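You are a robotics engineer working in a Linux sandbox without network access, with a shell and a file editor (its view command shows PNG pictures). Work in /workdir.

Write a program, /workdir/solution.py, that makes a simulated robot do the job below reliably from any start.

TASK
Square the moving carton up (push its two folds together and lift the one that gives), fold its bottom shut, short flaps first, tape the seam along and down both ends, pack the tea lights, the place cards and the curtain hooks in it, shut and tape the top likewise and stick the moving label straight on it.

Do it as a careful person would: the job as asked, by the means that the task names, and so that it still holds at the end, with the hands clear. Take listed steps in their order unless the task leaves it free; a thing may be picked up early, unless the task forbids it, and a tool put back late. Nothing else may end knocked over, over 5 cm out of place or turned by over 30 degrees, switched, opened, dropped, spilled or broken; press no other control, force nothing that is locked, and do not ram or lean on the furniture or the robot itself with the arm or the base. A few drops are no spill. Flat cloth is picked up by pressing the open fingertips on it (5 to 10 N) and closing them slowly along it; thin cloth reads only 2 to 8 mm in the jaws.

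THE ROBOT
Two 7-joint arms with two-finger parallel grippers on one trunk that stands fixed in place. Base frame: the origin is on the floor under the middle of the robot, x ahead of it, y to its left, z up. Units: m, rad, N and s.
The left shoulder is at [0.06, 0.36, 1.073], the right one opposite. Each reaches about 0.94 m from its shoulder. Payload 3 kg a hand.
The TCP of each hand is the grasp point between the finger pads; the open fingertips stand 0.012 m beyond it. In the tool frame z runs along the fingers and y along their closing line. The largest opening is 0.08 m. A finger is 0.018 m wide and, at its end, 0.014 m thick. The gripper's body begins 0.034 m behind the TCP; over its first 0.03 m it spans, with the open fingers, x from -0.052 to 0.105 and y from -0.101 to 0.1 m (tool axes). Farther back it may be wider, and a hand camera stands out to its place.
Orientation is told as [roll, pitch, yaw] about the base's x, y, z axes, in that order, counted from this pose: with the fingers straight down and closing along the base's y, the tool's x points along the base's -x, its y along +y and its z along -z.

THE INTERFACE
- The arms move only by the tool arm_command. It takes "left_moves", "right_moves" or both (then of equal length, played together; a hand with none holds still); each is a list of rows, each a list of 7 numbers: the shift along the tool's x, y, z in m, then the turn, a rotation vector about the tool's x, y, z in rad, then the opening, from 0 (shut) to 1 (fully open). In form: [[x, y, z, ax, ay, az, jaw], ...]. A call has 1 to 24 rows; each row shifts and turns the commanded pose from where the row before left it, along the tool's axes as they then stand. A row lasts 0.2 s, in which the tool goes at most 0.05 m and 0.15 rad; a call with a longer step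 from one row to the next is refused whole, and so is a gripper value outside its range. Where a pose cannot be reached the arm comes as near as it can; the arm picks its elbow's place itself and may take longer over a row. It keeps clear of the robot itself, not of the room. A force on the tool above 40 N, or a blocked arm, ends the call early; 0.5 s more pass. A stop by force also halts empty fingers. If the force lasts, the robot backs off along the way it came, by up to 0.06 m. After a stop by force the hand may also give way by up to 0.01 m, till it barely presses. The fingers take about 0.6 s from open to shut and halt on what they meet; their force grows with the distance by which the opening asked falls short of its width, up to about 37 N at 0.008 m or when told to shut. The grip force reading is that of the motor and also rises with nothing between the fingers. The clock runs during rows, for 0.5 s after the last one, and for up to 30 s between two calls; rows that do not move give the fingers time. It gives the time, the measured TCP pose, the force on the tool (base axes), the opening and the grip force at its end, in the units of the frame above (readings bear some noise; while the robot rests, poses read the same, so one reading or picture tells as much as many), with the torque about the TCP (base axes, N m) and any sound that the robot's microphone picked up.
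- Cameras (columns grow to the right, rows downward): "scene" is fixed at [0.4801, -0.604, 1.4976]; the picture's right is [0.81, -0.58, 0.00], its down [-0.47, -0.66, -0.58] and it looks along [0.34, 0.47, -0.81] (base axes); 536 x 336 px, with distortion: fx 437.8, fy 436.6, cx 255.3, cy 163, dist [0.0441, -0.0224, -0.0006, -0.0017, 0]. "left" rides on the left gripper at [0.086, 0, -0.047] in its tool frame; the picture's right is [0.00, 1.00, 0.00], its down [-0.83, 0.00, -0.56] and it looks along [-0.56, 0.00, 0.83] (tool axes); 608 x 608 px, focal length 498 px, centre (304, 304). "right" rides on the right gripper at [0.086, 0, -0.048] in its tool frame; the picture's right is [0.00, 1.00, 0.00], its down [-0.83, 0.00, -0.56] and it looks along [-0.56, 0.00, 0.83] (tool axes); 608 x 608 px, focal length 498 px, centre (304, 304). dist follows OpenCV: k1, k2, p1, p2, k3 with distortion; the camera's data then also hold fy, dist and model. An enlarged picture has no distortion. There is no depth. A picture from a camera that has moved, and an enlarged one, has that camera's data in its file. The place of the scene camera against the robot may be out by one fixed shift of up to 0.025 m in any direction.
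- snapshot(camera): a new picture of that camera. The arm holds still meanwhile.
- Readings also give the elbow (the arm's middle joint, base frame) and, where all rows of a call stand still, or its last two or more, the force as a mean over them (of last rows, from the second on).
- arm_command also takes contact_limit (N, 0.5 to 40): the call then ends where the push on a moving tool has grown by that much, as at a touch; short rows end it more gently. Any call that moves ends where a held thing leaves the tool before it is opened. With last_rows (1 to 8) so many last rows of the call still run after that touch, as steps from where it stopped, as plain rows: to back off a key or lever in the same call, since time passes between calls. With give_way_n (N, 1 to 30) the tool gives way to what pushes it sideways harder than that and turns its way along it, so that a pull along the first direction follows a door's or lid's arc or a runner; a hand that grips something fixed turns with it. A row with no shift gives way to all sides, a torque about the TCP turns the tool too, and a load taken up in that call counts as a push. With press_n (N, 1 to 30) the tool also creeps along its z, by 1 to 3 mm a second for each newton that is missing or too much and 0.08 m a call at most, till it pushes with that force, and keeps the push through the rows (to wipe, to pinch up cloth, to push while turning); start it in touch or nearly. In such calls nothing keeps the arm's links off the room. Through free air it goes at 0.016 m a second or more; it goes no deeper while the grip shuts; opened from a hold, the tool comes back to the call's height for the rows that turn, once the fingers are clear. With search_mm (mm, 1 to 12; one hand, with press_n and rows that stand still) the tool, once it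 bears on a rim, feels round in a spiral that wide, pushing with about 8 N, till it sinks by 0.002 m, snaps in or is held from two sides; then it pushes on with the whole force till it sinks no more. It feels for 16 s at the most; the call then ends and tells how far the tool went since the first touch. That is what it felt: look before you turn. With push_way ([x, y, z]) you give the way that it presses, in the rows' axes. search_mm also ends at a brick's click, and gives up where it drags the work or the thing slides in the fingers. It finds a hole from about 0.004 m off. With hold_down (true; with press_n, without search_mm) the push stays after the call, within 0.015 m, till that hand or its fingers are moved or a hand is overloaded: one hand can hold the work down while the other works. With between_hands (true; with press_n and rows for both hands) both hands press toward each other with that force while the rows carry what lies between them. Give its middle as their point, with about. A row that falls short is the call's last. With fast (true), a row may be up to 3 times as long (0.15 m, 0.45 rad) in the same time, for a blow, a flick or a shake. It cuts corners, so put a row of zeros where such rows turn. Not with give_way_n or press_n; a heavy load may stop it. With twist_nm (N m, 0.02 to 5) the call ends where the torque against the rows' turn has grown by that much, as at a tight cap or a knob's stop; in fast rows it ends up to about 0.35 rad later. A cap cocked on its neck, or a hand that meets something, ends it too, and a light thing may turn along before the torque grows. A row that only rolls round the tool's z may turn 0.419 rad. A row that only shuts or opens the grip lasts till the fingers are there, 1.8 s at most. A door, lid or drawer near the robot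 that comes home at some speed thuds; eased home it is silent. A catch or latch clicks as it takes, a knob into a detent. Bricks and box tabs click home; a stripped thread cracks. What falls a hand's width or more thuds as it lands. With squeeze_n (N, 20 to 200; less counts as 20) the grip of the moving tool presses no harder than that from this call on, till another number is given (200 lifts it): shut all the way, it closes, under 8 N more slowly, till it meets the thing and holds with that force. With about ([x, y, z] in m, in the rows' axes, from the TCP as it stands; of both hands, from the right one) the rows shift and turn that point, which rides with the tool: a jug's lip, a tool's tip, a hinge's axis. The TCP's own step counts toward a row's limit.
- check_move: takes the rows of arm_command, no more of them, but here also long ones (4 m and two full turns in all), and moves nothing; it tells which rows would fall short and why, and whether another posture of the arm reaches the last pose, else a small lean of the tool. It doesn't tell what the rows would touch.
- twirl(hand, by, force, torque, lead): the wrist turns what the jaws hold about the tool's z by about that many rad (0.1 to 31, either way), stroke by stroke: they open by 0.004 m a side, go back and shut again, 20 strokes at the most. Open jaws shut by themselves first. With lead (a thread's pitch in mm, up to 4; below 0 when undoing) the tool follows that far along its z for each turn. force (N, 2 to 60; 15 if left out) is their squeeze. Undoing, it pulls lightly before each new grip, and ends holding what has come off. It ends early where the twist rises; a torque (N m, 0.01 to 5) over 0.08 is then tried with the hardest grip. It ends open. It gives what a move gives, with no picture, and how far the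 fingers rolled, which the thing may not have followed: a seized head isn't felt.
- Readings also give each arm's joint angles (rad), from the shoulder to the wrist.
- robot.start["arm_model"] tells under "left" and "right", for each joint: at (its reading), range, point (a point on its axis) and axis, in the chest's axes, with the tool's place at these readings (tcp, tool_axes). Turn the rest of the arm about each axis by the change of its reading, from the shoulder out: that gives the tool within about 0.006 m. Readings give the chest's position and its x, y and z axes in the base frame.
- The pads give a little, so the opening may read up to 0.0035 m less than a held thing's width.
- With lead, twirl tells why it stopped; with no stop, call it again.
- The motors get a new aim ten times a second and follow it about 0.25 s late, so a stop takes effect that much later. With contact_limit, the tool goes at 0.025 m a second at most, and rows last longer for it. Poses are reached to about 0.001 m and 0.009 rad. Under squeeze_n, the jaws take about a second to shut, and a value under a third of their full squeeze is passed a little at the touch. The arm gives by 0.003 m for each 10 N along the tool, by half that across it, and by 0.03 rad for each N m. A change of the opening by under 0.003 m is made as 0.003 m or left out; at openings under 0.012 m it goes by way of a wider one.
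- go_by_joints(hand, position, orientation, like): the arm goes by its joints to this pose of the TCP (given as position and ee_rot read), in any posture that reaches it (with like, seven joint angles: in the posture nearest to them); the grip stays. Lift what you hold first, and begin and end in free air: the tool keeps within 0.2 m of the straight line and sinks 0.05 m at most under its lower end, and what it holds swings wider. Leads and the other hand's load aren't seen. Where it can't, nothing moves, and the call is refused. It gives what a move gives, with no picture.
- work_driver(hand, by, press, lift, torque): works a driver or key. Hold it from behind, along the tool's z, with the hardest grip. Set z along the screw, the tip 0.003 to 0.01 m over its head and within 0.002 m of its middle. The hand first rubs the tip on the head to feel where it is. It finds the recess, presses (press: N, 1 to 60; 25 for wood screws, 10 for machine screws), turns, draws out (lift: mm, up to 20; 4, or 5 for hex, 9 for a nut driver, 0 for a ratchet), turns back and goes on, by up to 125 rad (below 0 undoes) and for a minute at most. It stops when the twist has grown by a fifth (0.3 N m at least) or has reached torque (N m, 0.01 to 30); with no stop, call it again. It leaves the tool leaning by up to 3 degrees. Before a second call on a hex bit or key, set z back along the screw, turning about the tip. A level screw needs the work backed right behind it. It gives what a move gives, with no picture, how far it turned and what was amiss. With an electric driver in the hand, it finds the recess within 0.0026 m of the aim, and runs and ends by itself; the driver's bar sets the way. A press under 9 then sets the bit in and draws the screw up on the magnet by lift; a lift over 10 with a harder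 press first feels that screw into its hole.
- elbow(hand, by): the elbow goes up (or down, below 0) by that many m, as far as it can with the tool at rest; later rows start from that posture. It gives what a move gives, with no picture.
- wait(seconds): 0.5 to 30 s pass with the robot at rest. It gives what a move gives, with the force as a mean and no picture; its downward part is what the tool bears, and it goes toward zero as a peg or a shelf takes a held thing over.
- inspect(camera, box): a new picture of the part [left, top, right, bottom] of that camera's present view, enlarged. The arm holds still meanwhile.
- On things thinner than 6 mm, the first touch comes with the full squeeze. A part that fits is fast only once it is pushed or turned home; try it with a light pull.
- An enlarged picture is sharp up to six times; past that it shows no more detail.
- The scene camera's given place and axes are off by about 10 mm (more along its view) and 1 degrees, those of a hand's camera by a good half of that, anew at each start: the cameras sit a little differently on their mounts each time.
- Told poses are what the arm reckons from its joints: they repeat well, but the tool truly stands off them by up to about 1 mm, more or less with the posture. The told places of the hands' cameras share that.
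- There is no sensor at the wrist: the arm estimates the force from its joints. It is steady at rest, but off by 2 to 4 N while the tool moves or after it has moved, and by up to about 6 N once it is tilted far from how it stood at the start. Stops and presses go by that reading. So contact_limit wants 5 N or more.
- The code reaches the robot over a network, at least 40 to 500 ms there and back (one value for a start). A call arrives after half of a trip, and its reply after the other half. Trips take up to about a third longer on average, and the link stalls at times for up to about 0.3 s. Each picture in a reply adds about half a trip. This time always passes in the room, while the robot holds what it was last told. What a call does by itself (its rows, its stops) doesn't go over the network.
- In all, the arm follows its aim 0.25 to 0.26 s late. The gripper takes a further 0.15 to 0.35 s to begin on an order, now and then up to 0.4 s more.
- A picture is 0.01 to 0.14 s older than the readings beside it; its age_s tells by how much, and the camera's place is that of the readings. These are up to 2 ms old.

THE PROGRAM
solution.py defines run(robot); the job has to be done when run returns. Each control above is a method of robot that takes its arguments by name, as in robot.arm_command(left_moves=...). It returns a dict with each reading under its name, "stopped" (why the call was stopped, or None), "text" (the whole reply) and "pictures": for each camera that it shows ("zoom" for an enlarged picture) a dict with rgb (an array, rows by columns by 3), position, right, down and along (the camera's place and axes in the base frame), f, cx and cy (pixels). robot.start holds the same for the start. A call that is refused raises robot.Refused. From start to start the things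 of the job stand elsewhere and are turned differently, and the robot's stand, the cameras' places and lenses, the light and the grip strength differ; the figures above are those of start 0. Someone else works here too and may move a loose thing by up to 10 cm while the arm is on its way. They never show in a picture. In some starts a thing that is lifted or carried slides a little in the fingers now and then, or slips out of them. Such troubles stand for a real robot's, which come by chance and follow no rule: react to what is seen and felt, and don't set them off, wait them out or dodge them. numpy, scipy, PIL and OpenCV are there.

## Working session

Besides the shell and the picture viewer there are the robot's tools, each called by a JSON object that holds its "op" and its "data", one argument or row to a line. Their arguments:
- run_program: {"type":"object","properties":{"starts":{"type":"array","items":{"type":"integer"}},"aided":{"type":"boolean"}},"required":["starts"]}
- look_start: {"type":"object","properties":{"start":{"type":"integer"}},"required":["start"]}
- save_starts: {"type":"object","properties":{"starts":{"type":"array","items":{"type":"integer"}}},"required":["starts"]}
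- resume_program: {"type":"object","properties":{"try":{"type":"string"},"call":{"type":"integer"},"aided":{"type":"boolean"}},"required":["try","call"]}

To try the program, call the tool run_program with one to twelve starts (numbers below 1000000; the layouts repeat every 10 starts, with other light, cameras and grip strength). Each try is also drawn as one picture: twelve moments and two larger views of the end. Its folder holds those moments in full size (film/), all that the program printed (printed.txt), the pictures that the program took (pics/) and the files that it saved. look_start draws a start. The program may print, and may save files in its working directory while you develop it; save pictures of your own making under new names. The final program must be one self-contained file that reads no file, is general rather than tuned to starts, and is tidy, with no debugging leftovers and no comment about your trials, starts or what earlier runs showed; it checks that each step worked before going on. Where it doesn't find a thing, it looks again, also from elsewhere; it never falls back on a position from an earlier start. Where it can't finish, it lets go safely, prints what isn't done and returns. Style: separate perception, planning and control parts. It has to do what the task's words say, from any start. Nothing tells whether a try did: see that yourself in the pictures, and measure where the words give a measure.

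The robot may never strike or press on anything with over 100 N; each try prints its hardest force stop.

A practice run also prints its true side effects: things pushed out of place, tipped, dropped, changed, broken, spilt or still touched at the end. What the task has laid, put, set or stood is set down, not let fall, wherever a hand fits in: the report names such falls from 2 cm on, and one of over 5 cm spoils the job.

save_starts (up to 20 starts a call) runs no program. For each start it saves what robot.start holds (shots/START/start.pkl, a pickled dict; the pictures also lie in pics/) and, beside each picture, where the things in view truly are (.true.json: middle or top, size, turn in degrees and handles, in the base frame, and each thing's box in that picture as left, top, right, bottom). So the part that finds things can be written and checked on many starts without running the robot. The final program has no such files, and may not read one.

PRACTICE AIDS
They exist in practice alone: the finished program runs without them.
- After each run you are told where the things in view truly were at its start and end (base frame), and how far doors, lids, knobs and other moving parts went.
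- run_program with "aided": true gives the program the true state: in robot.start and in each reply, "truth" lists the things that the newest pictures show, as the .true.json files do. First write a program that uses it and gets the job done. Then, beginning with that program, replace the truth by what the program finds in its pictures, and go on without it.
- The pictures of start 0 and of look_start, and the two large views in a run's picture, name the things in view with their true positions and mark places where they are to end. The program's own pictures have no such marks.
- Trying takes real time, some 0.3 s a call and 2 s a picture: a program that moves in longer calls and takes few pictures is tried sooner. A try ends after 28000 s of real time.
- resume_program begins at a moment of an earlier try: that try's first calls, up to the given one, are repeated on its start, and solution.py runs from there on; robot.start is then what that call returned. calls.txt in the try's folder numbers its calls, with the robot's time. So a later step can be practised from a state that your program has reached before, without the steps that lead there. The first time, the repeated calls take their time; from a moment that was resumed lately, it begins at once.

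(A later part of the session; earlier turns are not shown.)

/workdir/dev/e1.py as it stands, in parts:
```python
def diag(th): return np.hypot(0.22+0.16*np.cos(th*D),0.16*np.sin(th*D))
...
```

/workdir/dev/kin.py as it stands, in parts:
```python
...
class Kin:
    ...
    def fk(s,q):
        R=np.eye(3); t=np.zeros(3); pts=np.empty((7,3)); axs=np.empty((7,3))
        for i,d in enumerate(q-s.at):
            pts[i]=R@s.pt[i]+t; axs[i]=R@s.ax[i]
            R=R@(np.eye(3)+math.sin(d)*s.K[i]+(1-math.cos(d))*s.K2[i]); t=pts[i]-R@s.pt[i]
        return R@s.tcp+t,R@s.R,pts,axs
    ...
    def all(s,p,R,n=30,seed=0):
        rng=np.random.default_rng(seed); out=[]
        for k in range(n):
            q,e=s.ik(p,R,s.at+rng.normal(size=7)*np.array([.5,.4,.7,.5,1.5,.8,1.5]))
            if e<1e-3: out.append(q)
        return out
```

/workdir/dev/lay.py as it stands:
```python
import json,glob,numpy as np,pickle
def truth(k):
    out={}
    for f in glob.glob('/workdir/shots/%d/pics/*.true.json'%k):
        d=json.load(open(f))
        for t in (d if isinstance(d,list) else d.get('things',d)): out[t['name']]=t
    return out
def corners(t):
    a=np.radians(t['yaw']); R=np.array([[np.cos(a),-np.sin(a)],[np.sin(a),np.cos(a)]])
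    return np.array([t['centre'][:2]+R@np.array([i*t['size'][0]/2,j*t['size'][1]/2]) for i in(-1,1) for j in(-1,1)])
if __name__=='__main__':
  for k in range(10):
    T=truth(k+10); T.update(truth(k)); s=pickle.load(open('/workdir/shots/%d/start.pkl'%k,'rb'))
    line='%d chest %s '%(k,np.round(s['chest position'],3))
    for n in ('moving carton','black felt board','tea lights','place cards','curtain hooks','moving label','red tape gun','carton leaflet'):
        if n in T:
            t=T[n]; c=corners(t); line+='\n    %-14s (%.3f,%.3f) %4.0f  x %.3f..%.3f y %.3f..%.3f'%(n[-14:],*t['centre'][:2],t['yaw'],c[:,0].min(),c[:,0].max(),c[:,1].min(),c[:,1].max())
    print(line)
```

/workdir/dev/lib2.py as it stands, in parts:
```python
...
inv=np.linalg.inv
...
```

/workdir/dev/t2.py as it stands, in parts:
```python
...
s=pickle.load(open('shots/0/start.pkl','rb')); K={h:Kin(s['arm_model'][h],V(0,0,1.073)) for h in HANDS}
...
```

```bash
cd /workdir; for r in 040 041 042 047 048; do echo "=== $r"; awk '/^def run/{f=1} f' runs/${r}_*/solution.py; done; cat shots/0/pics/000_scene.true.json | python3 -c "
import json,sys
d=json.load(sys.stdin)
for t in (d if isinstance(d,list) else d['things']): print(t)
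"
```

```text
=== 040
def run(robot):
    A=Arms(robot)
    G=tr(0.654,-0.504,0.769)@rz(-101)@tr(0.04,0.238,0); g=G@tool((-0.04,-0.19,0),-Z,x=-Y)
    A.move(left=tool((0.6,0.15,1.05),-Z,x=Y),quiet=True)
    A.move(right=[tr(0,-0.2,0.08)@A.pose('right'),tr(0,0,0.3)@g,tr(0,0,0.03)@g],w=0.1,v=0.03,hold=3,quiet=True)
    A.move(right=tr(0,0,-0.003)@g,v=0.005,hold=3); A.move(rj=0.7,hold=3); A.move(right=tr(0,0,0.25)@g,quiet=True)
    A.snap('right',show=('red tape gun',))
    A.move(right=[tool((0.6,-0.3,1.1),-Z,x=-X),lookat((0.74,-0.03,0.90),(0.80,0.138,0.83))],quiet=True); A.snap('right',show=('moving label',))
    L=tr(0.851,0.138,0.824)@rz(1)@tr(-0.057,0,0)
    P=lambda x,z,lam: L@tr(x,0,z)@ry(-(90-lam))@tool((0,0,0),-Z,x=Y)@tr(0,0,-0.012)
    A.move(left=[P(-0.025,0.08,50),P(-0.025,0,50)],lj=0.35,quiet=True); A.move(left=P(0.011,0,50),v=0.01,hold=2); A.snap('right',show=('moving label',))
    A.move(lj=0,hold=3); A.snap('right',show=('moving label',))
    for d in (0.01,0.03,0.06,0.09,0.12):
        A.move(left=P(0.011+0.6*d,d,50),v=0.005,hold=2,keep=True); A.snap('right',show=('moving label',))
=== 041
def run(robot):
    A=Arms(robot)
    A.move(right=[tr(-0.05,-0.1,0.2)@A.pose('right'),lookat((0.66,-0.42,1.0),(0.655,-0.21,0.95))],quiet=True); A.snap('right')
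    C,th=cframe(A)
    P=lambda x,z,lam=50: C@tr(x,0.04,z+0.004)@ry(-(90-lam))@tool((0,0,0),-Z,x=Y)@tr(0,0,-0.012)
    A.move(left=[tr(-0.1,0,0.1)@A.pose('left'),P(0.006,0.13),P(0.006,0.095)],v=0.03,hold=2); S=('moving label',); A.snap('right',show=S)
    for x,z in ((0.006,0.085),(-0.02,0.064),(-0.033,0.032),(-0.043,0.010)):
        A.move(left=P(x,z),v=0.005,hold=2,keep=True); A.snap('right',show=S)
    A.move(left=[(P(-0.046,0.016),0.1),(P(-0.048,0.02),0.2)],v=0.005,hold=3,keep=True); A.snap('right',show=S)
    A.move(left=P(-0.065,0.02),v=0.005,hold=3,keep=True); A.snap('right',show=S)
    A.move(left=P(-0.08,0.06),v=0.01,hold=3,keep=True); A.snap('right',show=S+('moving carton',))
=== 042
def run(robot):
    A=Arms(robot); A.snap('right'); S=('moving label',)
    C,th=cframe(A)
    P=lambda x,z,lam=50: C@tr(x,0.04,z+0.004)@ry(-(90-lam))@tool((0,0,0),-Z,x=Y)@tr(0,0,-0.012)
    R=lambda x,z,lean=20: C@tr(x,0.04,z+0.004+0.009*np.sin(lean*D))@ry(lean)@tool((0,0,0),-Z,x=X)@tr(0,0,-0.012)
    A.move(left=P(-0.038,0.020),v=0.005,hold=2)
    A.move(right=[tool((0.66,-0.42,1.06),-Z,x=-Y),tool((0.74,-0.36,1.03),-Z,x=X),R(0.07,0.06),R(0.03,0.01)],rj=0.4,v=0.03,hold=2)
    A.move(right=R(0.03,-0.004),v=0.004,hold=3); A.snap('right',show=S)
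    A.move(left=[(P(-0.037,0.026),0.1),(P(-0.036,0.03),0.2)],v=0.005,hold=3,keep=True)
    for x in (-0.042,-0.048,-0.055,-0.065):
        A.move(left=P(x,0.03),v=0.003,hold=3,keep=True); print(A.last['right_force']); A.snap('left',show=S)
    A.move(left=[P(-0.09,0.06),lookat((0.55,-0.05,1.05),(0.655,-0.21,0.93))],v=0.02,hold=3,keep=True); A.snap('left',show=S+('moving carton',))
    A.move(right=R(-0.05,-0.004),v=0.005,hold=3); A.snap('left',show=S+('moving carton',))
    A.move(right=R(-0.05,0.08),v=0.02,hold=3); A.snap('left',show=S+('moving carton',))
=== 047
def run(robot):
    A=Arms(robot); A.snap('scene')
    C,th=cframe(A); F0=C@tr(0,0,-0.18); F1=tr(0.66,-0.25,0.74)
    def B(F,phi,clear): s,c=np.sin(phi*D),np.cos(phi*D); return F@tr(0,0,clear+0.1133*s+max(0.131*c,-0.053*c))@ry(phi)
    def H(F,phi,clear,grip,cam,gap):
        M=B(F,phi,clear); p=ap(M,grip); lean=13*np.cos(cam*D); out={}
        for hand,sg in (('left',1),('right',-1)):
            y=0.0837+gap+0.009*abs(np.sin(lean*D))
            out[hand]=T(p,F[:3,:3])@ry(cam)@tr(0,sg*y,0)@rx(sg*lean)@tool((0,0,0),-sg*Y,x=Z)@tr(0,0,-0.012)
        return out
    def go(*specs,**kw):
        P=[H(*s) for s in specs]; return A.move(left=[p['left'] for p in P],right=[p['right'] for p in P],**kw)
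    g=(-0.05,0,0.022)
    go((F0,0,0.1,g,-45,0.04),(F0,0,0,g,-45,0.03),(F0,0,0,g,-45,0.008),lj=0.5,rj=0.5,quiet=True)
    go((F0,0,0,g,-45,-0.006),v=0.005,hold=2,quiet=True)
    go((F0,0,0.012,g,-45,-0.006),(F1,0,0.012,g,-45,-0.006),v=0.01,quiet=True); A.snap('scene','left')
    go(*[(F1,p,0.012,g,p-45,-0.006) for p in range(10,91,10)],(F1,90,0,g,45,-0.006),v=0.01,w=0.1,hold=2,quiet=True); A.snap('scene')
    g2=(-0.05,0,-0.036)
    go((F1,90,0,g,45,0.012),v=0.01,quiet=True); go((F1,90,0,g2,-90,0.012),quiet=True)
    go((F1,90,0,g2,-90,-0.006),v=0.005,hold=2,quiet=True);  A.snap('scene','left')
    go(*[(F1,p,0.012,g2,p-180,-0.006) for p in range(90,181,10)],v=0.01,w=0.1,hold=2,quiet=True); A.snap('scene')
    go((F1,180,0.0,g2,0,-0.006),v=0.005,hold=2); go((F1,180,0.0,g2,0,0.02),v=0.01,quiet=True); A.snap('scene')
    go((F1,180,0.16,g2,0,0.04),quiet=True); A.snap('left','right')
    for k,t in A.truth.items():
        if 'top flap' in k or 'inside' in k: print(k,t.get('pivot'),t.get('top'))
=== 048
def run(robot):
    A=Arms(robot); A.snap('left'); U=uframe(A)
    def S(y,h): return dict(left=fing(U,0,y,h,20,1),right=fing(U,0,-y,h,-20,-1))
    def go(*sp,**kw):
        P=[S(*s) for s in sp]; return A.move(left=[p['left'] for p in P],right=[p['right'] for p in P],**kw)
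    A.move(left=[tr(0,0,0.05)@A.cmd['left'],fing(U,0,0.14,0.2,60,-1),fing(U,0,0.14,0.2,20,1,-90),fing(U,0,0.1,0.15,20,1)],right=[tr(0,0,0.05)@A.cmd['right'],fing(U,0,-0.14,0.2,-60,1),fing(U,0,-0.14,0.2,-20,-1,90),fing(U,0,-0.1,0.15,-20,-1)],lj=0,rj=0,quiet=True) if 0 else None
    A.move(left=[tr(0,0.03,0.08)@A.cmd['left'],tool(ap(U,(0,0.22,0.22)),-Z,x=-X),fing(U,0,0.1,0.15,20,1)],right=[tr(0,-0.03,0.08)@A.cmd['right'],tool(ap(U,(0,-0.22,0.22)),-Z,x=-X),fing(U,0,-0.1,0.15,-20,-1)],lj=0,rj=0,quiet=True)
    go((0.055,0.11),(0.055,0.06),quiet=True); A.snap('right')
    go((0.08,0.06),(0.10,0.056),(0.115,0.048),(0.128,0.036),v=0.01,hold=2); A.snap('right')
    go((0.10,0.06),(0.10,0.16),v=0.02,quiet=True); A.snap('left')
    U=uframe(A)
    A.move(right=tool((0.55,-0.35,1.1),-Z,x=-X),quiet=True)
    def grasp(t,lean,off=0,flip=0):
        return tr(*t['centre'])@rz((t['yaw']+90)%180-90+flip)@tr(off,0,t['size'][2]/2-0.014)@ry(lean)@tool((0,0,0),-Z,x=-X)@tr(0,0,-0.012)
    A.snap('scene'); t=A.truth['tea lights']; g=grasp(t,0,flip=180*0)
    print(t); g=tr(*t['centre'])@rz(t['yaw']-180)@tr(0,0,0.007)@tool((0,0,0),-Z,x=-X)@tr(0,0,-0.012)
    A.move(left=[tr(0,0,0.15)@tool(g[:3,3],-Z,x=Y),tr(0,0,0.06)@g],lj=0.75,quiet=True); A.move(left=g,v=0.02); A.move(lj=0,hold=3)
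    t2=dict(centre=(0.65,0.07,0.77),yaw=-90,size=t['size']); g2=tr(0.65,0.07,0.777)@tool((0,0,0),-Z,x=Y)@tr(0,0,-0.012)
    A.move(left=[tr(0,0,0.01)@g,tr(0,-0.03,0.01)@g,tr(0,0,0.01)@g2,g2],v=0.02,hold=2); A.move(lj=0.75,hold=2,quiet=True); A.move(left=[tr(0,0,0.15)@g2,tool((0.55,0.3,1.05),-Z,x=Y)],quiet=True)
    A.snap('scene',show=('tea lights',))
    g=tr(0.65,0.07,0.777)@rx(15)@tool((0,0,0),-Z,x=Y)@tr(0,0,-0.012)
    A.move(right=[tr(0,-0.1,0.25)@g,tr(0,0,0.2)@g,tr(0,0,0.05)@g],rj=0.75,quiet=True); A.move(right=g,v=0.02); A.move(rj=0,hold=3)
    P=lambda x,z,tau,lean=15: U@tr(x,0.002,z-0.841)@ry(-tau)@rx(lean)@tool((0,0,0),-Z,x=Y)@tr(0,0,-0.012)
    A.move(right=[tr(0,0,0.19)@g,P(0,0.97,0),P(0,0.88,0)],v=0.03,hold=2,quiet=True); A.snap('right')
    for x,z,tau in ((0,0.84,0),(-0.02,0.81,-15),(-0.045,0.795,-32),(-0.047,0.784,-32)):
        A.move(right=P(x,z,tau),v=0.01,w=0.08,hold=2); A.snap('right',show=('moving carton','tea lights'))
{'name': 'moving carton', 'centre': [0.738, -0.127, 0.742], 'size': [0.22, 0.101, 0.004], 'yaw': -94.0, 'tilt': 0, 'foot_top_z': [0.74, 0.743]}
{'name': 'tea lights', 'centre': [0.657, 0.07, 0.77], 'size': [0.082, 0.042, 0.042], 'yaw': -7.0, 'tilt': 0, 'foot_top_z': [0.749, 0.791], 'box': [122, 87, 168, 125]}
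{'name': 'moving carton inside', 'top': [0.693, -0.124, 0.823], 'size': [0.208, 0.148], 'yaw': -94.0}
{'name': 'place cards', 'centre': [0.636, 0.19, 0.764], 'size': [0.095, 0.052, 0.03], 'yaw': -93.0, 'tilt': 0, 'foot_top_z': [0.749, 0.779], 'box': [92, 58, 133, 101]}
{'name': 'curtain hooks', 'centre': [0.721, 0.186, 0.766], 'size': [0.075, 0.045, 0.034], 'yaw': -84.0, 'tilt': 0, 'foot_top_z': [0.749, 0.783], 'box': [128, 47, 165, 83]}
{'name': 'moving label', 'centre': [0.851, 0.138, 0.824], 'size': [0.076, 0.114, 0.0], 'yaw': -89.0, 'tilt': 0, 'foot_top_z': [0.823, 0.825], 'box': [173, 19, 233, 55]}
{'name': 'moving carton back bottom flap', 'centre': [0.637, -0.281, 0.751], 'handles': [[0.602, -0.314, 0.751]], 'moves': 'turns', 'axis': [-0.06, -1.0, 0.0], 'pivot': [0.677, -0.283, 0.751], 'now': 0.0, 'shut_open': [90.0, 0.0], 'box': [180, 182, 276, 295]}
{'name': 'moving carton front bottom flap', 'centre': [0.647, -0.121, 0.742], 'handles': [[0.617, -0.084, 0.742]], 'moves': 'turns', 'axis': [0.06, 1.0, 0.0], 'pivot': [0.687, -0.124, 0.742], 'now': 0.0, 'shut_open': [90.0, 0.0], 'box': [147, 146, 216, 225]}
{'name': 'moving carton left bottom flap', 'centre': [0.652, -0.091, 0.748], 'handles': [[0.619, -0.115, 0.749]], 'moves': 'turns', 'axis': [-0.06, -1.0, 0.03], 'pivot': [0.693, -0.094, 0.748], 'now': 0.0, 'shut_open': [90.0, 0.0], 'box': [148, 130, 217, 198]}
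{'name': 'moving carton right bottom flap', 'centre': [0.639, -0.311, 0.745], 'handles': [[0.608, -0.283, 0.744]], 'moves': 'turns', 'axis': [0.06, 1.0, -0.03], 'pivot': [0.679, -0.314, 0.745], 'now': -0.0, 'shut_open': [90.0, 0.0], 'box': [238, 271, 276, 295]}
{'name': 'moving carton back wall', 'centre': [0.728, -0.286, 0.751], 'moves': 'turns', 'axis': [-1.0, 0.06, 0.0], 'pivot': [0.721, -0.396, 0.749], 'now': 178.0, 'shut_open': [90.0, 0.0], 'box': [216, 160, 324, 273]}
{'name': 'moving carton left wall', 'centre': [0.74, -0.097, 0.748], 'moves': 'turns', 'axis': [-1.0, 0.06, 0.0], 'pivot': [0.735, -0.177, 0.749], 'now': 2.0, 'shut_open': [90.0, 0.0], 'box': [182, 113, 258, 181]}
{'name': 'moving carton right wall', 'centre': [0.726, -0.317, 0.745], 'moves': 'turns', 'axis': [-1.0, 0.06, 0.0], 'pivot': [0.731, -0.237, 0.743], 'now': 2.0, 'shut_open': [90.0, 0.0], 'box': [280, 247, 322, 272]}
{'name': 'black felt board', 'centre': [0.771, 0.147, 0.744], 'size': [0.26, 0.35, 0.009], 'yaw': -89.0, 'tilt': 0, 'foot_top_z': [0.74, 0.749], 'box': [90, 28, 266, 143]}
{'name': 'label feeder', 'centre': [0.877, 0.138, 0.786], 'size': [0.12, 0.118, 0.075], 'yaw': -89.0, 'tilt': 0, 'foot_top_z': [0.749, 0.824], 'box': [180, 11, 248, 78]}
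{'name': 'moving carton back top flap', 'centre': [0.819, -0.292, 0.751], 'handles': [[0.851, -0.294, 0.751]], 'moves': 'turns', 'axis': [0.06, 1.0, 0.0], 'pivot': [0.778, -0.29, 0.751], 'now': 0.0, 'shut_open': [90.0, 0.0], 'box': [260, 145, 357, 243]}
```

```bash
cd /workdir; ls runs/003_start0/pics runs/004_start0/pics runs/002_start9/pics | grep png | tr '\n' ' '; ls pics v; cat dev/t2.py; python3 -c "
import pickle;s=pickle.load(open('shots/0/start.pkl','rb'));print(s.keys());print(s['arm_model']['left']); print({k:(v.shape if hasattr(v,'shape') else v) for k,v in s['pictures']['left'].items()})"
```

```text
000_left.png 000_right.png 000_scene.png 000_left.png 000_right.png 000_scene.png 002_right.png 003_zoom.png 004_zoom.png 006_right.png 009_right.png 011_right.png 014_right.png 016_left.png 019_left.png 000_left.png 000_right.png 000_scene.png 002_right.png 003_zoom.png 004_zoom.png 007_right.png 009_right.png 010_zoom.png 012_right.png 013_zoom.png 017_right.png 018_zoom.png 021_right.png 023_right.png 026_right.png 028_left.png 032_left.png 033_zoom.png pics:

v:
a.png
b.png
c.png
scenes.png
import pickle
exec(open('dev/lib2.py').read()); exec(open('dev/kin.py').read())
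np.set_printoptions(precision=2)
s=pickle.load(open('shots/0/start.pkl','rb')); K={h:Kin(s['arm_model'][h],V(0,0,1.073)) for h in HANDS}
def show(h,M,name='',n=20):
    S=K[h].all(M[:3,3],M[:3,:3],n=n); S=[q for q in S if K[h].fk(q)[2][3][2]>1.0]
    S.sort(key=lambda q:-K[h].fk(q)[2][3][2])
    print(name,h,len(S),*[('q',q) for q in S[:1]+S[-1:]])
if __name__=='__main__':
    print(K['left'].lo,K['left'].hi); print(K['right'].lo,K['right'].hi)
    for nm,x in (('up',Z),('+x',X),('-x',-X),('down',-Z)):
        show('left',tool((0.70,-0.1,0.93),-Y,x=x),'cam '+nm)
        show('right',tool((0.69,-0.31,0.93),Y,x=x),'cam '+nm)
dict_keys(['stopped', 'text', 'time', 'left_position', 'left_ee_rot', 'left_force', 'left_torque', 'left_finger_gap', 'left_grasp_force', 'left_joint angles', 'left_elbow', 'right_position', 'right_ee_rot', 'right_force', 'right_torque', 'right_finger_gap', 'right_grasp_force', 'right_joint angles', 'right_elbow', 'chest position', 'chest axes', 'pictures', 'arm_model'])
{'at': [0.07871, 0.07924, 0.05027, 1.94116, -0.00454, 1.1212, 0.13055], 'range': [[-2.86234, 2.86234], [-1.72788, 1.72788], [-2.86234, 2.86234], [0.10472, 3.03687], [-2.86234, 2.86234], [-0.57596, 3.12414], [-3.64774, 2.07694]], 'point': [[0.06, 0.36, 0.0], [0.06, 0.36, 0.0], [0.0849, 0.358, 0.315], [0.1665, 0.3474, 0.3085], [0.545, 0.298, 0.2159], [0.545, 0.298, 0.2159], [0.6322, 0.2866, 0.109]], 'axis': [[0.0, 0.0, -1.0], [0.0787, 0.9969, 0.0], [-0.0788, 0.0062, -0.9969], [0.1285, 0.9917, -0.004], [-0.893, 0.1174, 0.4345], [0.1305, 0.9915, 0.0002], [-0.0002, -0.0002, 1.0]], 'slides': [False, False, False, False, False, False, False], 'tcp': [0.6322, 0.2866, 0.009], 'tool_axes': [[-1.0, 0.0002, -0.0002], [0.0002, 1.0, 0.0002], [0.0002, 0.0002, -1.0]]}
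{'position': (3,), 'right': (3,), 'down': (3,), 'along': (3,), 'f': 498.2, 'cx': 304.0, 'cy': 304.0, 'age_s': 0.091, 'rgb': (608, 608, 3)}
```

```bash
cd /workdir; python3 dev/show.py 500 3 003 2 3 4 6 9 11 14 16 19
```

```text
/workdir/runs/003_start0 (1500, 1500)
```

View /workdir/v/a.png

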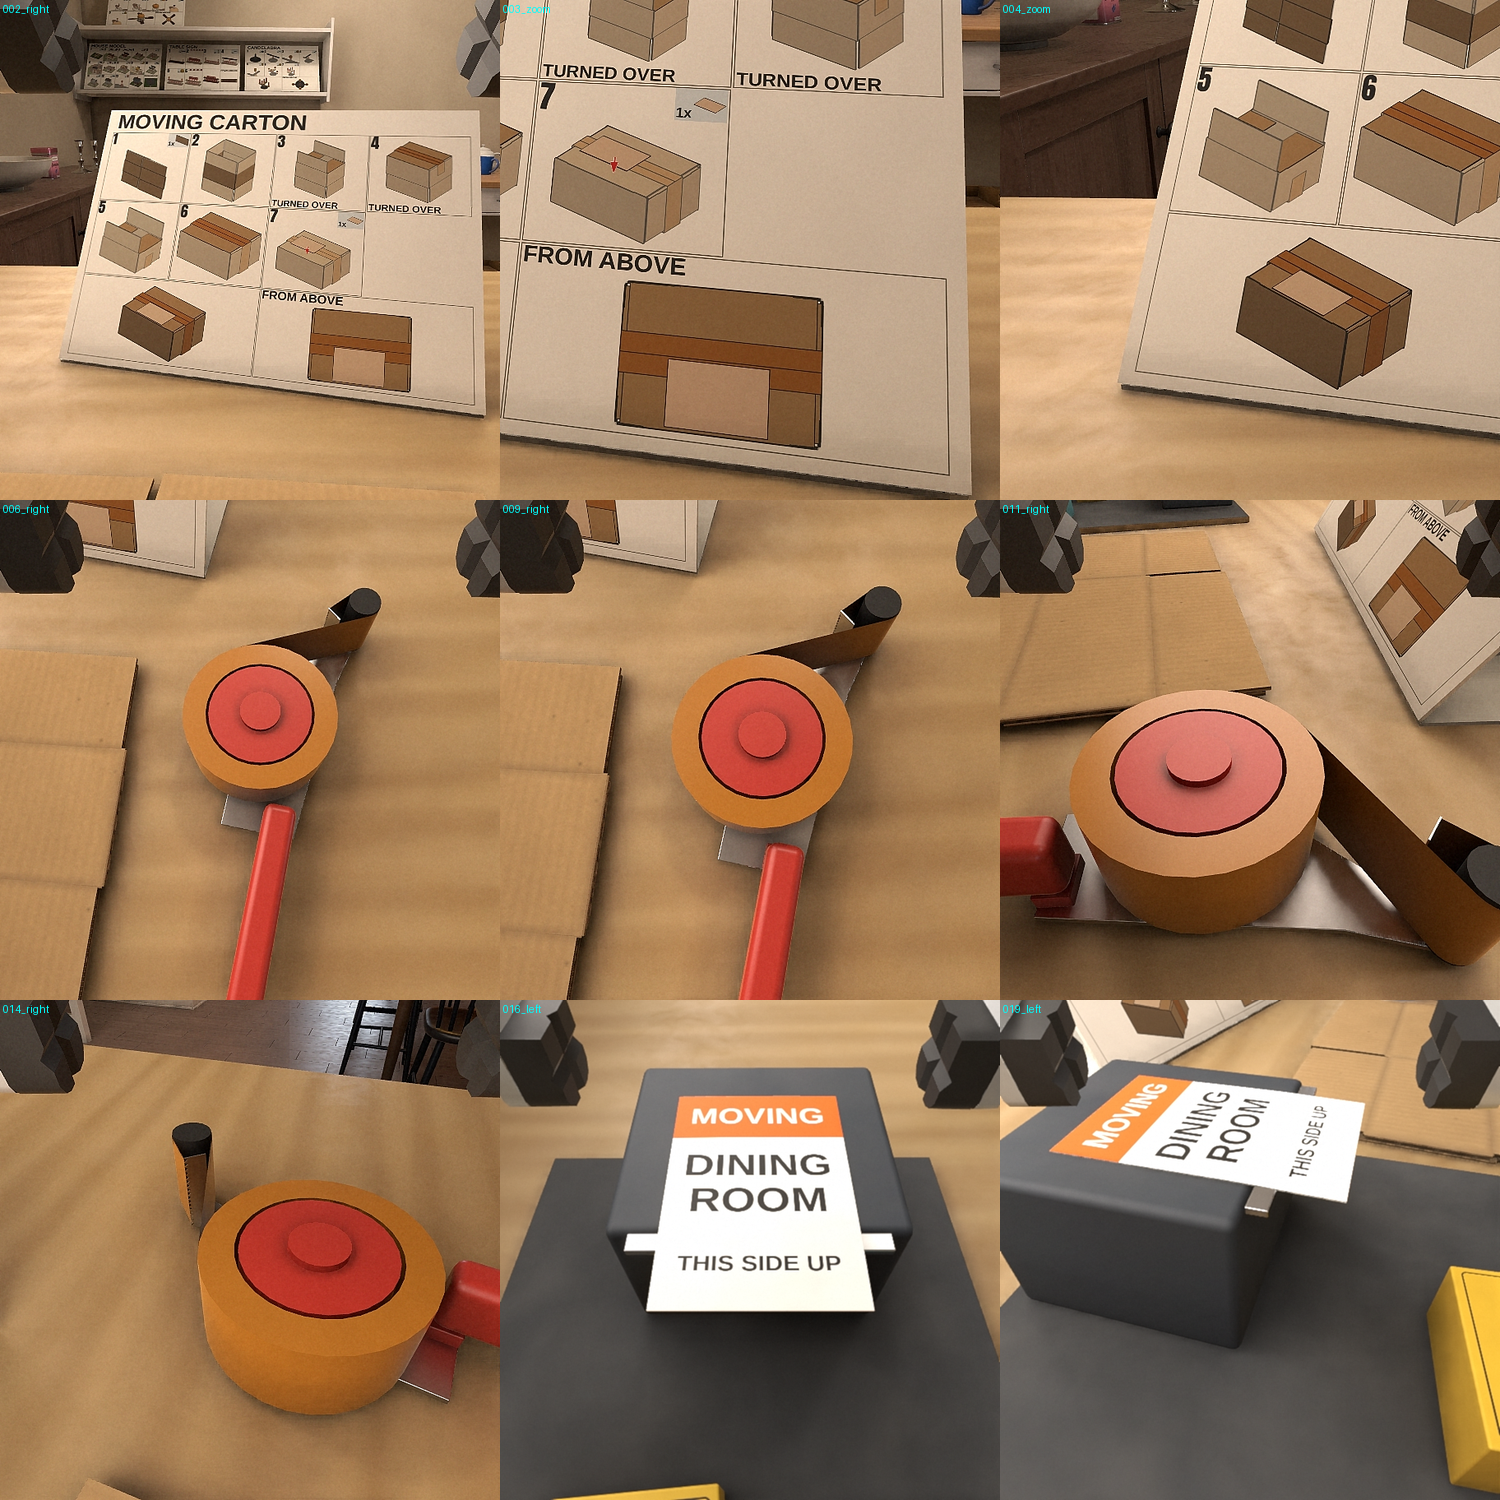

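```bash
cd /workdir; python3 dev/lay.py | grep -v 'moving label' | cut -c1-90; python3 -c "
import pickle
for k in range(20):
    s=pickle.load(open('shots/%d/start.pkl'%k,'rb')); print(k,s['left_position'],s['right_position'],[(round(s['pictures'][c]['f']),s['pictures'][c]['rgb'].shape[0],'dist' in s['pictures'][c]) for c in ('left','right')])
" | awk 'NR<5||NR>17'; python3 -c "
import sys; sys.path.insert(0,'dev')
from lay import *
print(truth(0).get('red tape gun'), truth(7).get('red tape gun'), [k for k in truth(0)])"; grep -i -E "gun|leaflet" runs/040_start10/*.txt | cut -c1-300 | head
```

```text
0 chest [-0.     0.     1.073] 
    moving carton  (0.738,-0.127)  -94  x 0.680..0.796 y -0.240..-0.014
    ack felt board (0.771,0.147)  -89  x 0.594..0.948 y 0.014..0.280
    tea lights     (0.657,0.070)   -7  x 0.614..0.700 y 0.044..0.096
    place cards    (0.636,0.190)  -93  x 0.608..0.664 y 0.141..0.239
    curtain hooks  (0.721,0.186)  -84  x 0.695..0.747 y 0.146..0.226
    red tape gun   (0.749,-0.506)  -11  x 0.586..0.912 y -0.597..-0.415
1 chest [-0.     0.     1.073] 
    moving carton  (0.736,-0.140)  -93  x 0.680..0.792 y -0.252..-0.028
    ack felt board (0.783,0.133)  -88  x 0.604..0.962 y -0.003..0.269
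    tea lights     (0.671,0.053)   -6  x 0.628..0.714 y 0.028..0.078
    place cards    (0.647,0.172)  -92  x 0.619..0.675 y 0.124..0.220
    curtain hooks  (0.732,0.171)  -83  x 0.705..0.759 y 0.131..0.211
2 chest [-0.    -0.     1.073] 
    moving carton  (0.755,-0.230)  -90  x 0.705..0.805 y -0.340..-0.120
    ack felt board (0.765,0.045)  -90  x 0.590..0.940 y -0.085..0.175
    tea lights     (0.650,-0.030)   -8  x 0.606..0.694 y -0.057..-0.003
    place cards    (0.630,0.090)  -94  x 0.601..0.659 y 0.041..0.139
    curtain hooks  (0.715,0.085)  -85  x 0.689..0.741 y 0.046..0.124
3 chest [-0.    -0.     1.073] 
    moving carton  (0.714,-0.177)  -83  x 0.650..0.778 y -0.292..-0.062
    ack felt board (0.784,0.145)  -94  x 0.600..0.968 y 0.003..0.287
    tea lights     (0.664,0.078)  -12  x 0.620..0.708 y 0.049..0.107
    place cards    (0.652,0.200)  -98  x 0.620..0.684 y 0.149..0.251
    curtain hooks  (0.736,0.189)  -89  x 0.713..0.759 y 0.151..0.227
4 chest [-0.     0.     1.073] 
    moving carton  (0.796,-0.275)  -94  x 0.738..0.854 y -0.388..-0.162
    ack felt board (0.812,-0.001)  -85  x 0.626..0.998 y -0.146..0.144
    tea lights     (0.705,-0.087)   -3  x 0.663..0.747 y -0.110..-0.064
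    place cards    (0.674,0.031)  -89  x 0.647..0.701 y -0.017..0.079
    curtain hooks  (0.759,0.034)  -80  x 0.730..0.788 y -0.007..0.075
5 chest [0.    0.    1.073] 
    moving carton  (0.721,-0.081)  -79  x 0.650..0.792 y -0.199..0.037
    ack felt board (0.792,0.194)  -87  x 0.610..0.974 y 0.055..0.333
    tea lights     (0.681,0.113)   -5  x 0.638..0.724 y 0.089..0.137
    place cards    (0.655,0.232)  -91  x 0.628..0.682 y 0.184..0.280
    curtain hooks  (0.740,0.231)  -82  x 0.712..0.768 y 0.191..0.271
6 chest [0.    0.    1.073] 
    moving carton  (0.717,-0.151)  -67  x 0.628..0.806 y -0.272..-0.030
    ack felt board (0.779,0.138)  -87  x 0.597..0.961 y -0.001..0.277
    tea lights     (0.668,0.057)   -5  x 0.625..0.711 y 0.033..0.081
    place cards    (0.642,0.176)  -91  x 0.615..0.669 y 0.128..0.224
    curtain hooks  (0.727,0.175)  -82  x 0.699..0.755 y 0.135..0.215
7 chest [0.    0.    1.073] 
    moving carton  (0.733,-0.237)  -98  x 0.668..0.798 y -0.353..-0.121
    ack felt board (0.770,0.049)  -86  x 0.586..0.954 y -0.093..0.191
    tea lights     (0.660,-0.034)   -4  x 0.618..0.702 y -0.058..-0.010
    place cards    (0.632,0.085)  -90  x 0.606..0.658 y 0.038..0.133
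    curtain hooks  (0.718,0.085)  -81  x 0.690..0.746 y 0.044..0.126
    red tape gun   (0.749,-0.611)   22  x 0.583..0.915 y -0.726..-0.496
8 chest [0.    0.    1.073] 
    moving carton  (0.710,-0.218)  -95  x 0.650..0.770 y -0.332..-0.104
    ack felt board (0.749,0.097)  -89  x 0.572..0.926 y -0.036..0.230
    tea lights     (0.635,0.021)   -7  x 0.592..0.678 y -0.005..0.047
    place cards    (0.614,0.141)  -93  x 0.586..0.642 y 0.092..0.190
    curtain hooks  (0.699,0.137)  -84  x 0.673..0.725 y 0.097..0.177
    red tape gun   (0.766,-0.577)   -6  x 0.607..0.925 y -0.655..-0.499
9 chest [0.    0.    1.073] 
    moving carton  (0.725,-0.131)  -89  x 0.673..0.777 y -0.242..-0.020
    ack felt board (0.768,0.135)  -87  x 0.586..0.950 y -0.004..0.274
    tea lights     (0.657,0.054)   -5  x 0.614..0.700 y 0.030..0.078
    place cards    (0.631,0.172)  -91  x 0.604..0.658 y 0.124..0.220
    curtain hooks  (0.716,0.172)  -82  x 0.688..0.744 y 0.132..0.212
    red tape gun   (0.770,-0.477)   13  x 0.606..0.934 y -0.572..-0.382
0 [0.6324, 0.2861, 1.0822] [0.4896, -0.1854, 1.0222] [(498, 608, False), (498, 608, False)]
1 [0.5855, 0.2853, 1.0193] [0.5624, -0.2241, 1.0735] [(498, 608, False), (498, 608, False)]
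2 [0.6642, 0.1336, 0.991] [0.5993, -0.302, 1.0783] [(498, 608, False), (498, 608, False)]
3 [0.5035, 0.1673, 1.0931] [0.5226, -0.2251, 1.0483] [(498, 608, False), (498, 608, False)]
17 [0.6834, 0.1223, 1.0511] [0.523, -0.2642, 1.0278] [(498, 608, False), (498, 608, False)]
18 [0.5157, 0.1652, 1.0666] [0.5794, -0.3436, 1.0835] [(498, 608, False), (498, 608, False)]
19 [0.5097, 0.2034, 1.0805] [0.5814, -0.3333, 1.0702] [(498, 608, False), (498, 608, False)]
None {'name': 'red tape gun', 'centre': [0.749, -0.611, 0.769], 'size': [0.307, 0.125, 0.058], 'yaw': 22.0, 'tilt': 0, 'foot_top_z': [0.74, 0.798], 'handles': [[0.669, -0.662, 0.769]]} ['moving carton', 'tea lights', 'moving carton inside', 'place cards', 'curtain hooks', 'moving label', 'moving carton back bottom flap', 'moving carton front bottom flap', 'moving carton left bottom flap', 'moving carton right bottom flap', 'moving carton back wall', 'moving carton left wall', 'moving carton right wall', 'black felt board', 'label feeder', 'moving carton back top flap']
```

View /workdir/v/scenes.png

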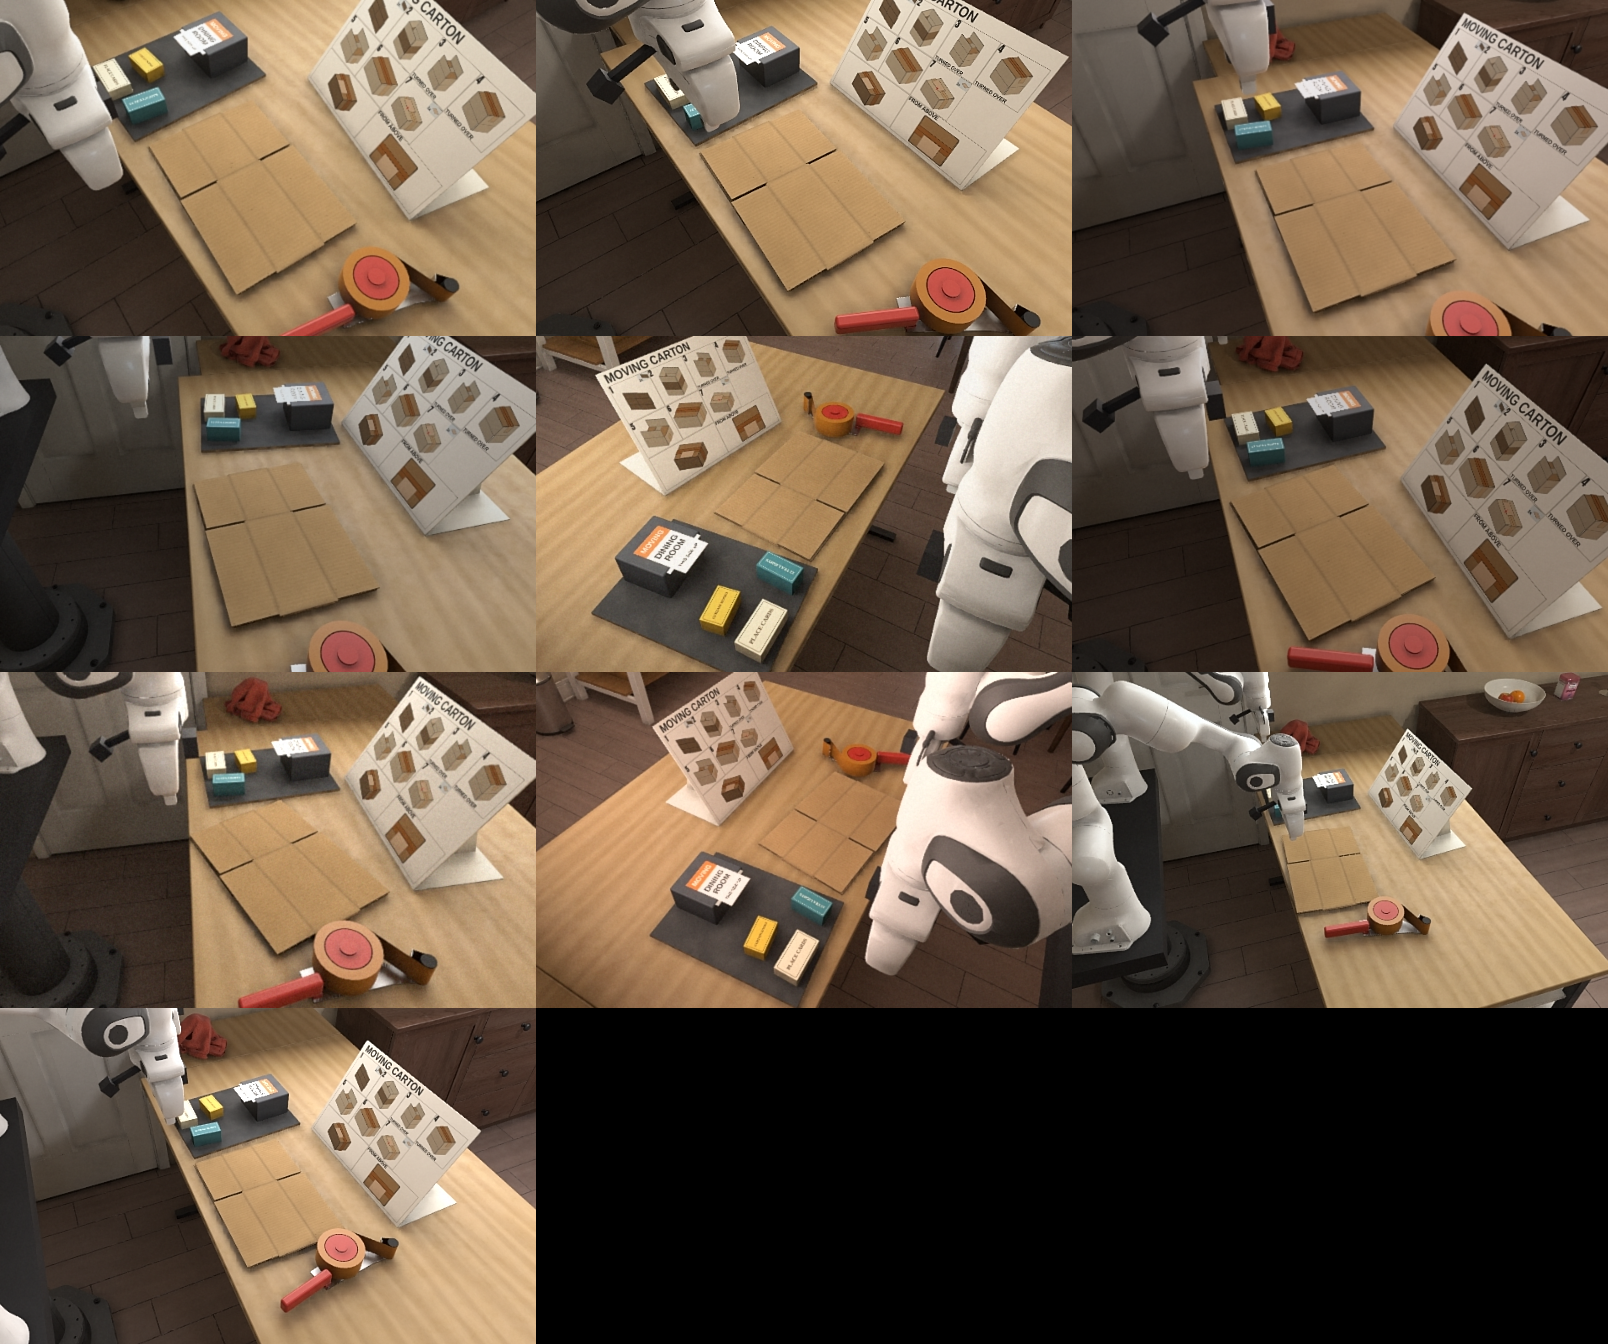

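```bash
mkdir -p /workdir/dev/src; cd /workdir/dev/src
cat > 0_geometry.py <<'EOF'
"""Erect a moving carton, tape its bottom, pack it, tape its top and label it.

Parts: geometry, perception (what is where), planning (hand poses for each
step), control (arm motion) and the job, which looks, acts and checks in turn.
Lengths are in m and angles in degrees; poses are 4 x 4 matrices in the base frame.
"""
import itertools
from dataclasses import dataclass, replace

import cv2
import numpy as np
from numpy.linalg import inv, norm
from scipy.optimize import least_squares
from scipy.spatial.transform import Rotation

# ---------------------------------------------------------------------------
# Geometry
# ---------------------------------------------------------------------------

X, Y, Z = np.eye(3)
HANDS = ('left', 'right')
SIDE = {'left': 1, 'right': -1}


def sin(degrees):
    return np.sin(np.radians(degrees))


def cos(degrees):
    return np.cos(np.radians(degrees))


def wrap(degrees, period=360):
    return (degrees + period / 2) % period - period / 2


def unit(vector):
    vector = np.asarray(vector, float)
    return vector / norm(vector, axis=-1, keepdims=True)


def frame(origin=(0, 0, 0), axes=np.eye(3)):
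    pose = np.eye(4)
    pose[:3, :3], pose[:3, 3] = axes, origin
    return pose


def shift(x=0.0, y=0.0, z=0.0):
    return frame((x, y, z))


def rx(degrees):
    c, s = cos(degrees), sin(degrees)
    return frame(axes=[[1, 0, 0], [0, c, -s], [0, s, c]])


def ry(degrees):
    c, s = cos(degrees), sin(degrees)
    return frame(axes=[[c, 0, s], [0, 1, 0], [-s, 0, c]])


def rz(degrees):
    c, s = cos(degrees), sin(degrees)
    return frame(axes=[[c, -s, 0], [s, c, 0], [0, 0, 1]])


def nudge(change):
    """The pose for a shift (m) followed by a rotation vector (degrees)."""
    return frame(change[:3], cv2.Rodrigues(np.radians(change[3:6]))[0])


def apply(pose, points):
    return np.asarray(points, float) @ pose[:3, :3].T + pose[:3, 3]


def place(pose):
    return pose[:3, 3].copy()


def heading(pose):
    return np.degrees(np.arctan2(pose[1, 0], pose[0, 0]))


def turn_between(first, second):
    """The rotation vector (rad, in the first pose's axes) that leads to the second."""
    return Rotation.from_matrix(first[:3, :3].T @ second[:3, :3]).as_rotvec()


def apart(first, second):
    """The distance and the angle between two poses."""
    return norm(place(first) - place(second)), np.degrees(norm(turn_between(first, second)))


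def between(first, second, share):
    turn = Rotation.from_rotvec(share * turn_between(first, second)).as_matrix()
    return frame(place(first) + share * (place(second) - place(first)), first[:3, :3] @ turn)


def pointing(along, camera_side):
    """Tool axes with the fingers along one direction and the camera toward the other."""
    z = unit(along)
    x = unit(camera_side - z * np.dot(camera_side, z))
    return frame(axes=np.column_stack([x, np.cross(z, x), z]))


def span(first, last, step):
    """Evenly spaced values from first to last, at most step apart."""
    return np.linspace(first, last, int(np.ceil(abs(last - first) / step - 1e-9)) + 1)


@dataclass
class Box:
    pose: np.ndarray
    size: tuple

    def distance(self, points):
        """How far each point lies outside the box (below 0 inside)."""
        beyond = np.abs(apply(inv(self.pose), points)) - np.array(self.size) / 2
        return norm(np.maximum(beyond, 0), axis=-1) + np.minimum(beyond.max(axis=-1), 0)

    def corners(self):
        signs = np.array(list(itertools.product((-1, 1), repeat=3)))
        return apply(self.pose, signs * np.array(self.size) / 2)


def box_from(pose, x, y, z):
    """The box that covers these ranges in the axes of a pose."""
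    ranges = np.array([x, y, z], float)
    return Box(pose @ frame(ranges.mean(axis=1)), tuple(np.abs(ranges[:, 1] - ranges[:, 0])))


EOF
cat > 3_control.py <<'EOF'
# ---------------------------------------------------------------------------
# Control
# ---------------------------------------------------------------------------

class Trouble(Exception):
    """A step did not go as planned."""


class Arms:
    """Moves the hands along waypoints and tells when they do not get there."""

    ZERO_AXES = np.diag([-1.0, 1.0, -1.0])
    ROWS_PER_CALL = 24

    def __init__(self, robot):
        self.robot = robot
        self.reply = robot.start
        self.posture = {hand: list(robot.start[hand + '_joint angles']) for hand in HANDS}
        self.aim = {hand: self.pose(hand) for hand in HANDS}
        self.jaw = {hand: min(1.0, self.gap(hand) / OPENING) for hand in HANDS}
        self.heard = ''

    def pose(self, hand):
        turn = Rotation.from_euler('xyz', self.reply[hand + '_ee_rot']).as_matrix()
        return frame(self.reply[hand + '_position'], turn @ self.ZERO_AXES)

    def gap(self, hand):
        return self.reply[hand + '_finger_gap']

    def force(self, hand):
        return np.array(self.reply[hand + '_force'], float)

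    def take(self, reply):
        self.reply = reply
        self.heard += ' '.join(line for line in reply['text'].splitlines() if 'heard' in line)
        return reply

    def listen(self):
        """The sounds since the last call of this method."""
        heard, self.heard = self.heard, ''
        return heard

    def _rows(self, paths, speed, turn_speed):
        """Rows that lead each hand through its waypoints, the hands keeping in step."""
        rows = {hand: [] for hand in paths}
        for index in range(max(map(len, paths.values()))):
            legs = {}
            for hand, path in paths.items():
                goal = path[min(index, len(path) - 1)]
                goal, jaw = goal if isinstance(goal, tuple) else (goal, self.jaw[hand])
                legs[hand] = self.aim[hand], goal, self.jaw[hand], jaw
                self.aim[hand], self.jaw[hand] = goal, jaw
            count = max(1, *(int(np.ceil(max(np.divide(apart(*leg[:2]), (speed, turn_speed)))))
                             for leg in legs.values()))
            for hand, (start, goal, first_jaw, jaw) in legs.items():
                step = (place(goal) - place(start)) / count
                turn = turn_between(start, goal) / count
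                for row in range(count):
                    axes = between(start, goal, row / count)[:3, :3]
                    opening = first_jaw + (jaw - first_jaw) * (row + 1) / count
                    rows[hand].append([*(step @ axes), *turn, np.clip(opening, 0, 1)])
        return rows

    def move(self, left=None, right=None, speed=0.045, turn_speed=8.0, hold=0, jaws=None, **options):
        """Follow waypoints, each a pose or (pose, jaw); the speeds are per row.

        With a contact_limit it returns whether a touch ended the move. Any other
        stop, and a hand that falls short, raise Trouble.
        """
        paths = {hand: path if isinstance(path, list) else [path]
                 for hand, path in zip(HANDS, (left, right)) if path is not None}
        for hand, jaw in (jaws or {}).items():
            self.jaw[hand] = jaw
            paths.setdefault(hand, [self.aim[hand]])
        rows = self._rows(paths, speed, turn_speed)
        for hand in rows:
            rows[hand] = np.array(rows[hand] + [[0] * 6 + [self.jaw[hand]]] * hold, float)
        count = len(next(iter(rows.values())))
        for part in np.array_split(np.arange(count), -(-count // self.ROWS_PER_CALL)):
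            moves = {hand + '_moves': rows[hand][part].tolist() for hand in rows}
            stopped = self.take(self.robot.arm_command(**moves, **options))['stopped']
            if stopped:
                self._settle(rows)
                if 'contact_limit' in options and 'contact' in stopped:
                    return True
                raise Trouble(f'the arm stopped: {stopped}')
        for hand in rows:
            distance, angle = apart(self.pose(hand), self.aim[hand])
            load = norm(self.force(hand))
            if distance > 0.005 + 0.0008 * load or angle > 3 + 0.4 * load:
                self._settle([hand])
                raise Trouble(f'the {hand} hand fell short by {distance:.3f} m and {angle:.0f} degrees')
        return False

    def _settle(self, hands):
        for hand in hands:
            self.aim[hand] = self.pose(hand)

    def grip(self, hand, jaw):
        """Open or shut the fingers and tell the gap that they come to."""
        self.move(jaws={hand: jaw}, hold=3)
        return self.gap(hand)

    def swing(self, hand, pose):
        """Go to a pose in free air by the joints, in the arm's usual posture."""
        angles = Rotation.from_matrix(pose[:3, :3] @ self.ZERO_AXES).as_euler('xyz')
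        try:
            self.take(self.robot.go_by_joints(hand=hand, position=place(pose).tolist(),
                                              orientation=angles.tolist(), like=self.posture[hand]))
        except self.robot.Refused as refusal:
            raise Trouble(f'the {hand} arm cannot get there: {refusal}') from refusal
        if self.reply['stopped']:
            self._settle([hand])
            raise Trouble(f'the arm stopped: {self.reply["stopped"]}')
        self.aim[hand] = pose

    def picture(self, hand):
        return self.take(self.robot.snapshot(camera=hand))['pictures'][hand]


EOF
cat > /workdir/dev/sv.py <<'EOF'
OPENING=0.08
CAMERA = frame((0.086, 0, -0.047), np.array([[0, 1, 0], [-0.8265, 0, -0.563], [-0.563, 0, 0.8265]]).T)
def viewpoint(target, azimuth, pitch, distance):
    """The tool pose from which the hand's camera looks at a target."""
    camera = frame(target) @ rz(azimuth) @ ry(pitch) @ shift(-distance) @ frame(axes=[[0, 0, 1], [1, 0, 0], [0, 1, 0]])
    return camera @ inv(CAMERA)
SURVEY={'left':[((0.76,0.10,0.76),0,58,0.52),((0.78,0.0,0.76),-55,44,0.55),((0.74,0.02,0.76),-50,70,0.46),((0.76,0.12,0.76),40,55,0.45)],
        'right':[((0.76,-0.42,0.76),-35,55,0.48),((0.78,-0.25,0.76),55,44,0.55),((0.74,-0.25,0.76),50,70,0.48),((0.76,-0.30,0.76),0,58,0.55)]}
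EOF
cat > /workdir/dev/t6.py <<'EOF'
import pickle,math
exec(open('dev/src/0_geometry.py').read()); exec(open('dev/kin.py').read()); exec(open('dev/sv.py').read())
np.set_printoptions(precision=2,suppress=True,linewidth=160)
s=pickle.load(open('shots/0/start.pkl','rb')); K={h:Kin(s['arm_model'][h],np.array([0,0,1.073])) for h in HANDS}
def nat(h,M):
    S=[q for q in K[h].all(M[:3,3],M[:3,:3],n=14) if K[h].fk(q)[2][3][2]>1.08 and q[1]>-0.9 and abs(q[0])<1.5]
    if not S: return 'none'
    q=min(S,key=lambda q:abs(q[2])); return '%s q7 %.1f..%.1f'%(q,min(q[6] for q in S),max(q[6] for q in S))
if __name__=='__main__':
  for h in HANDS:
    for v in SURVEY[h]:
        M=viewpoint(*v); print(h,place(M),M[:3,2],nat(h,M))
EOF
cd /workdir; python3 dev/t6.py
```

```text
left [0.57 0.1  1.15] [-0.04  0.   -1.  ] [ 0.51  0.05 -0.04  1.79  0.02  1.33  0.46] q7 0.4..0.5
left [0.61 0.25 1.11] [ 0.12 -0.17 -0.98] [ 0.09 -0.07  0.07  2.09  0.18  0.99 -0.89] q7 -1.0..-0.8
left [0.69 0.09 1.13] [-0.16  0.19 -0.97] [ 0.46  0.65 -0.02  0.95 -0.09  1.77 -0.44] q7 -0.6..-0.2
left [0.63 0.01 1.08] [ 0.01  0.01 -1.  ] [ 0.55  0.36  0.01  1.55 -0.02  1.23  1.26] q7 1.1..1.4
right [ 0.61 -0.31  1.11] [ 0.01 -0.01 -1.  ] [ 0.25 -0.03 -0.16  2.01 -0.01  1.15  0.71] q7 0.7..0.7
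right [ 0.61 -0.5   1.11] [ 0.12  0.17 -0.98] [-0.32 -0.02  0.02  2.    0.22  1.11 -1.36] q7 -1.4..-1.0
right [ 0.68 -0.32  1.14] [-0.16 -0.19 -0.97] [ 0.12  0.32 -0.    1.42 -0.17  1.58 -0.74] q7 -0.9..-0.6
right [ 0.55 -0.3   1.18] [-0.04  0.   -1.  ] [-0.06 -0.18  0.16  2.    0.03  1.37  0.09] q7 0.1..0.3
```

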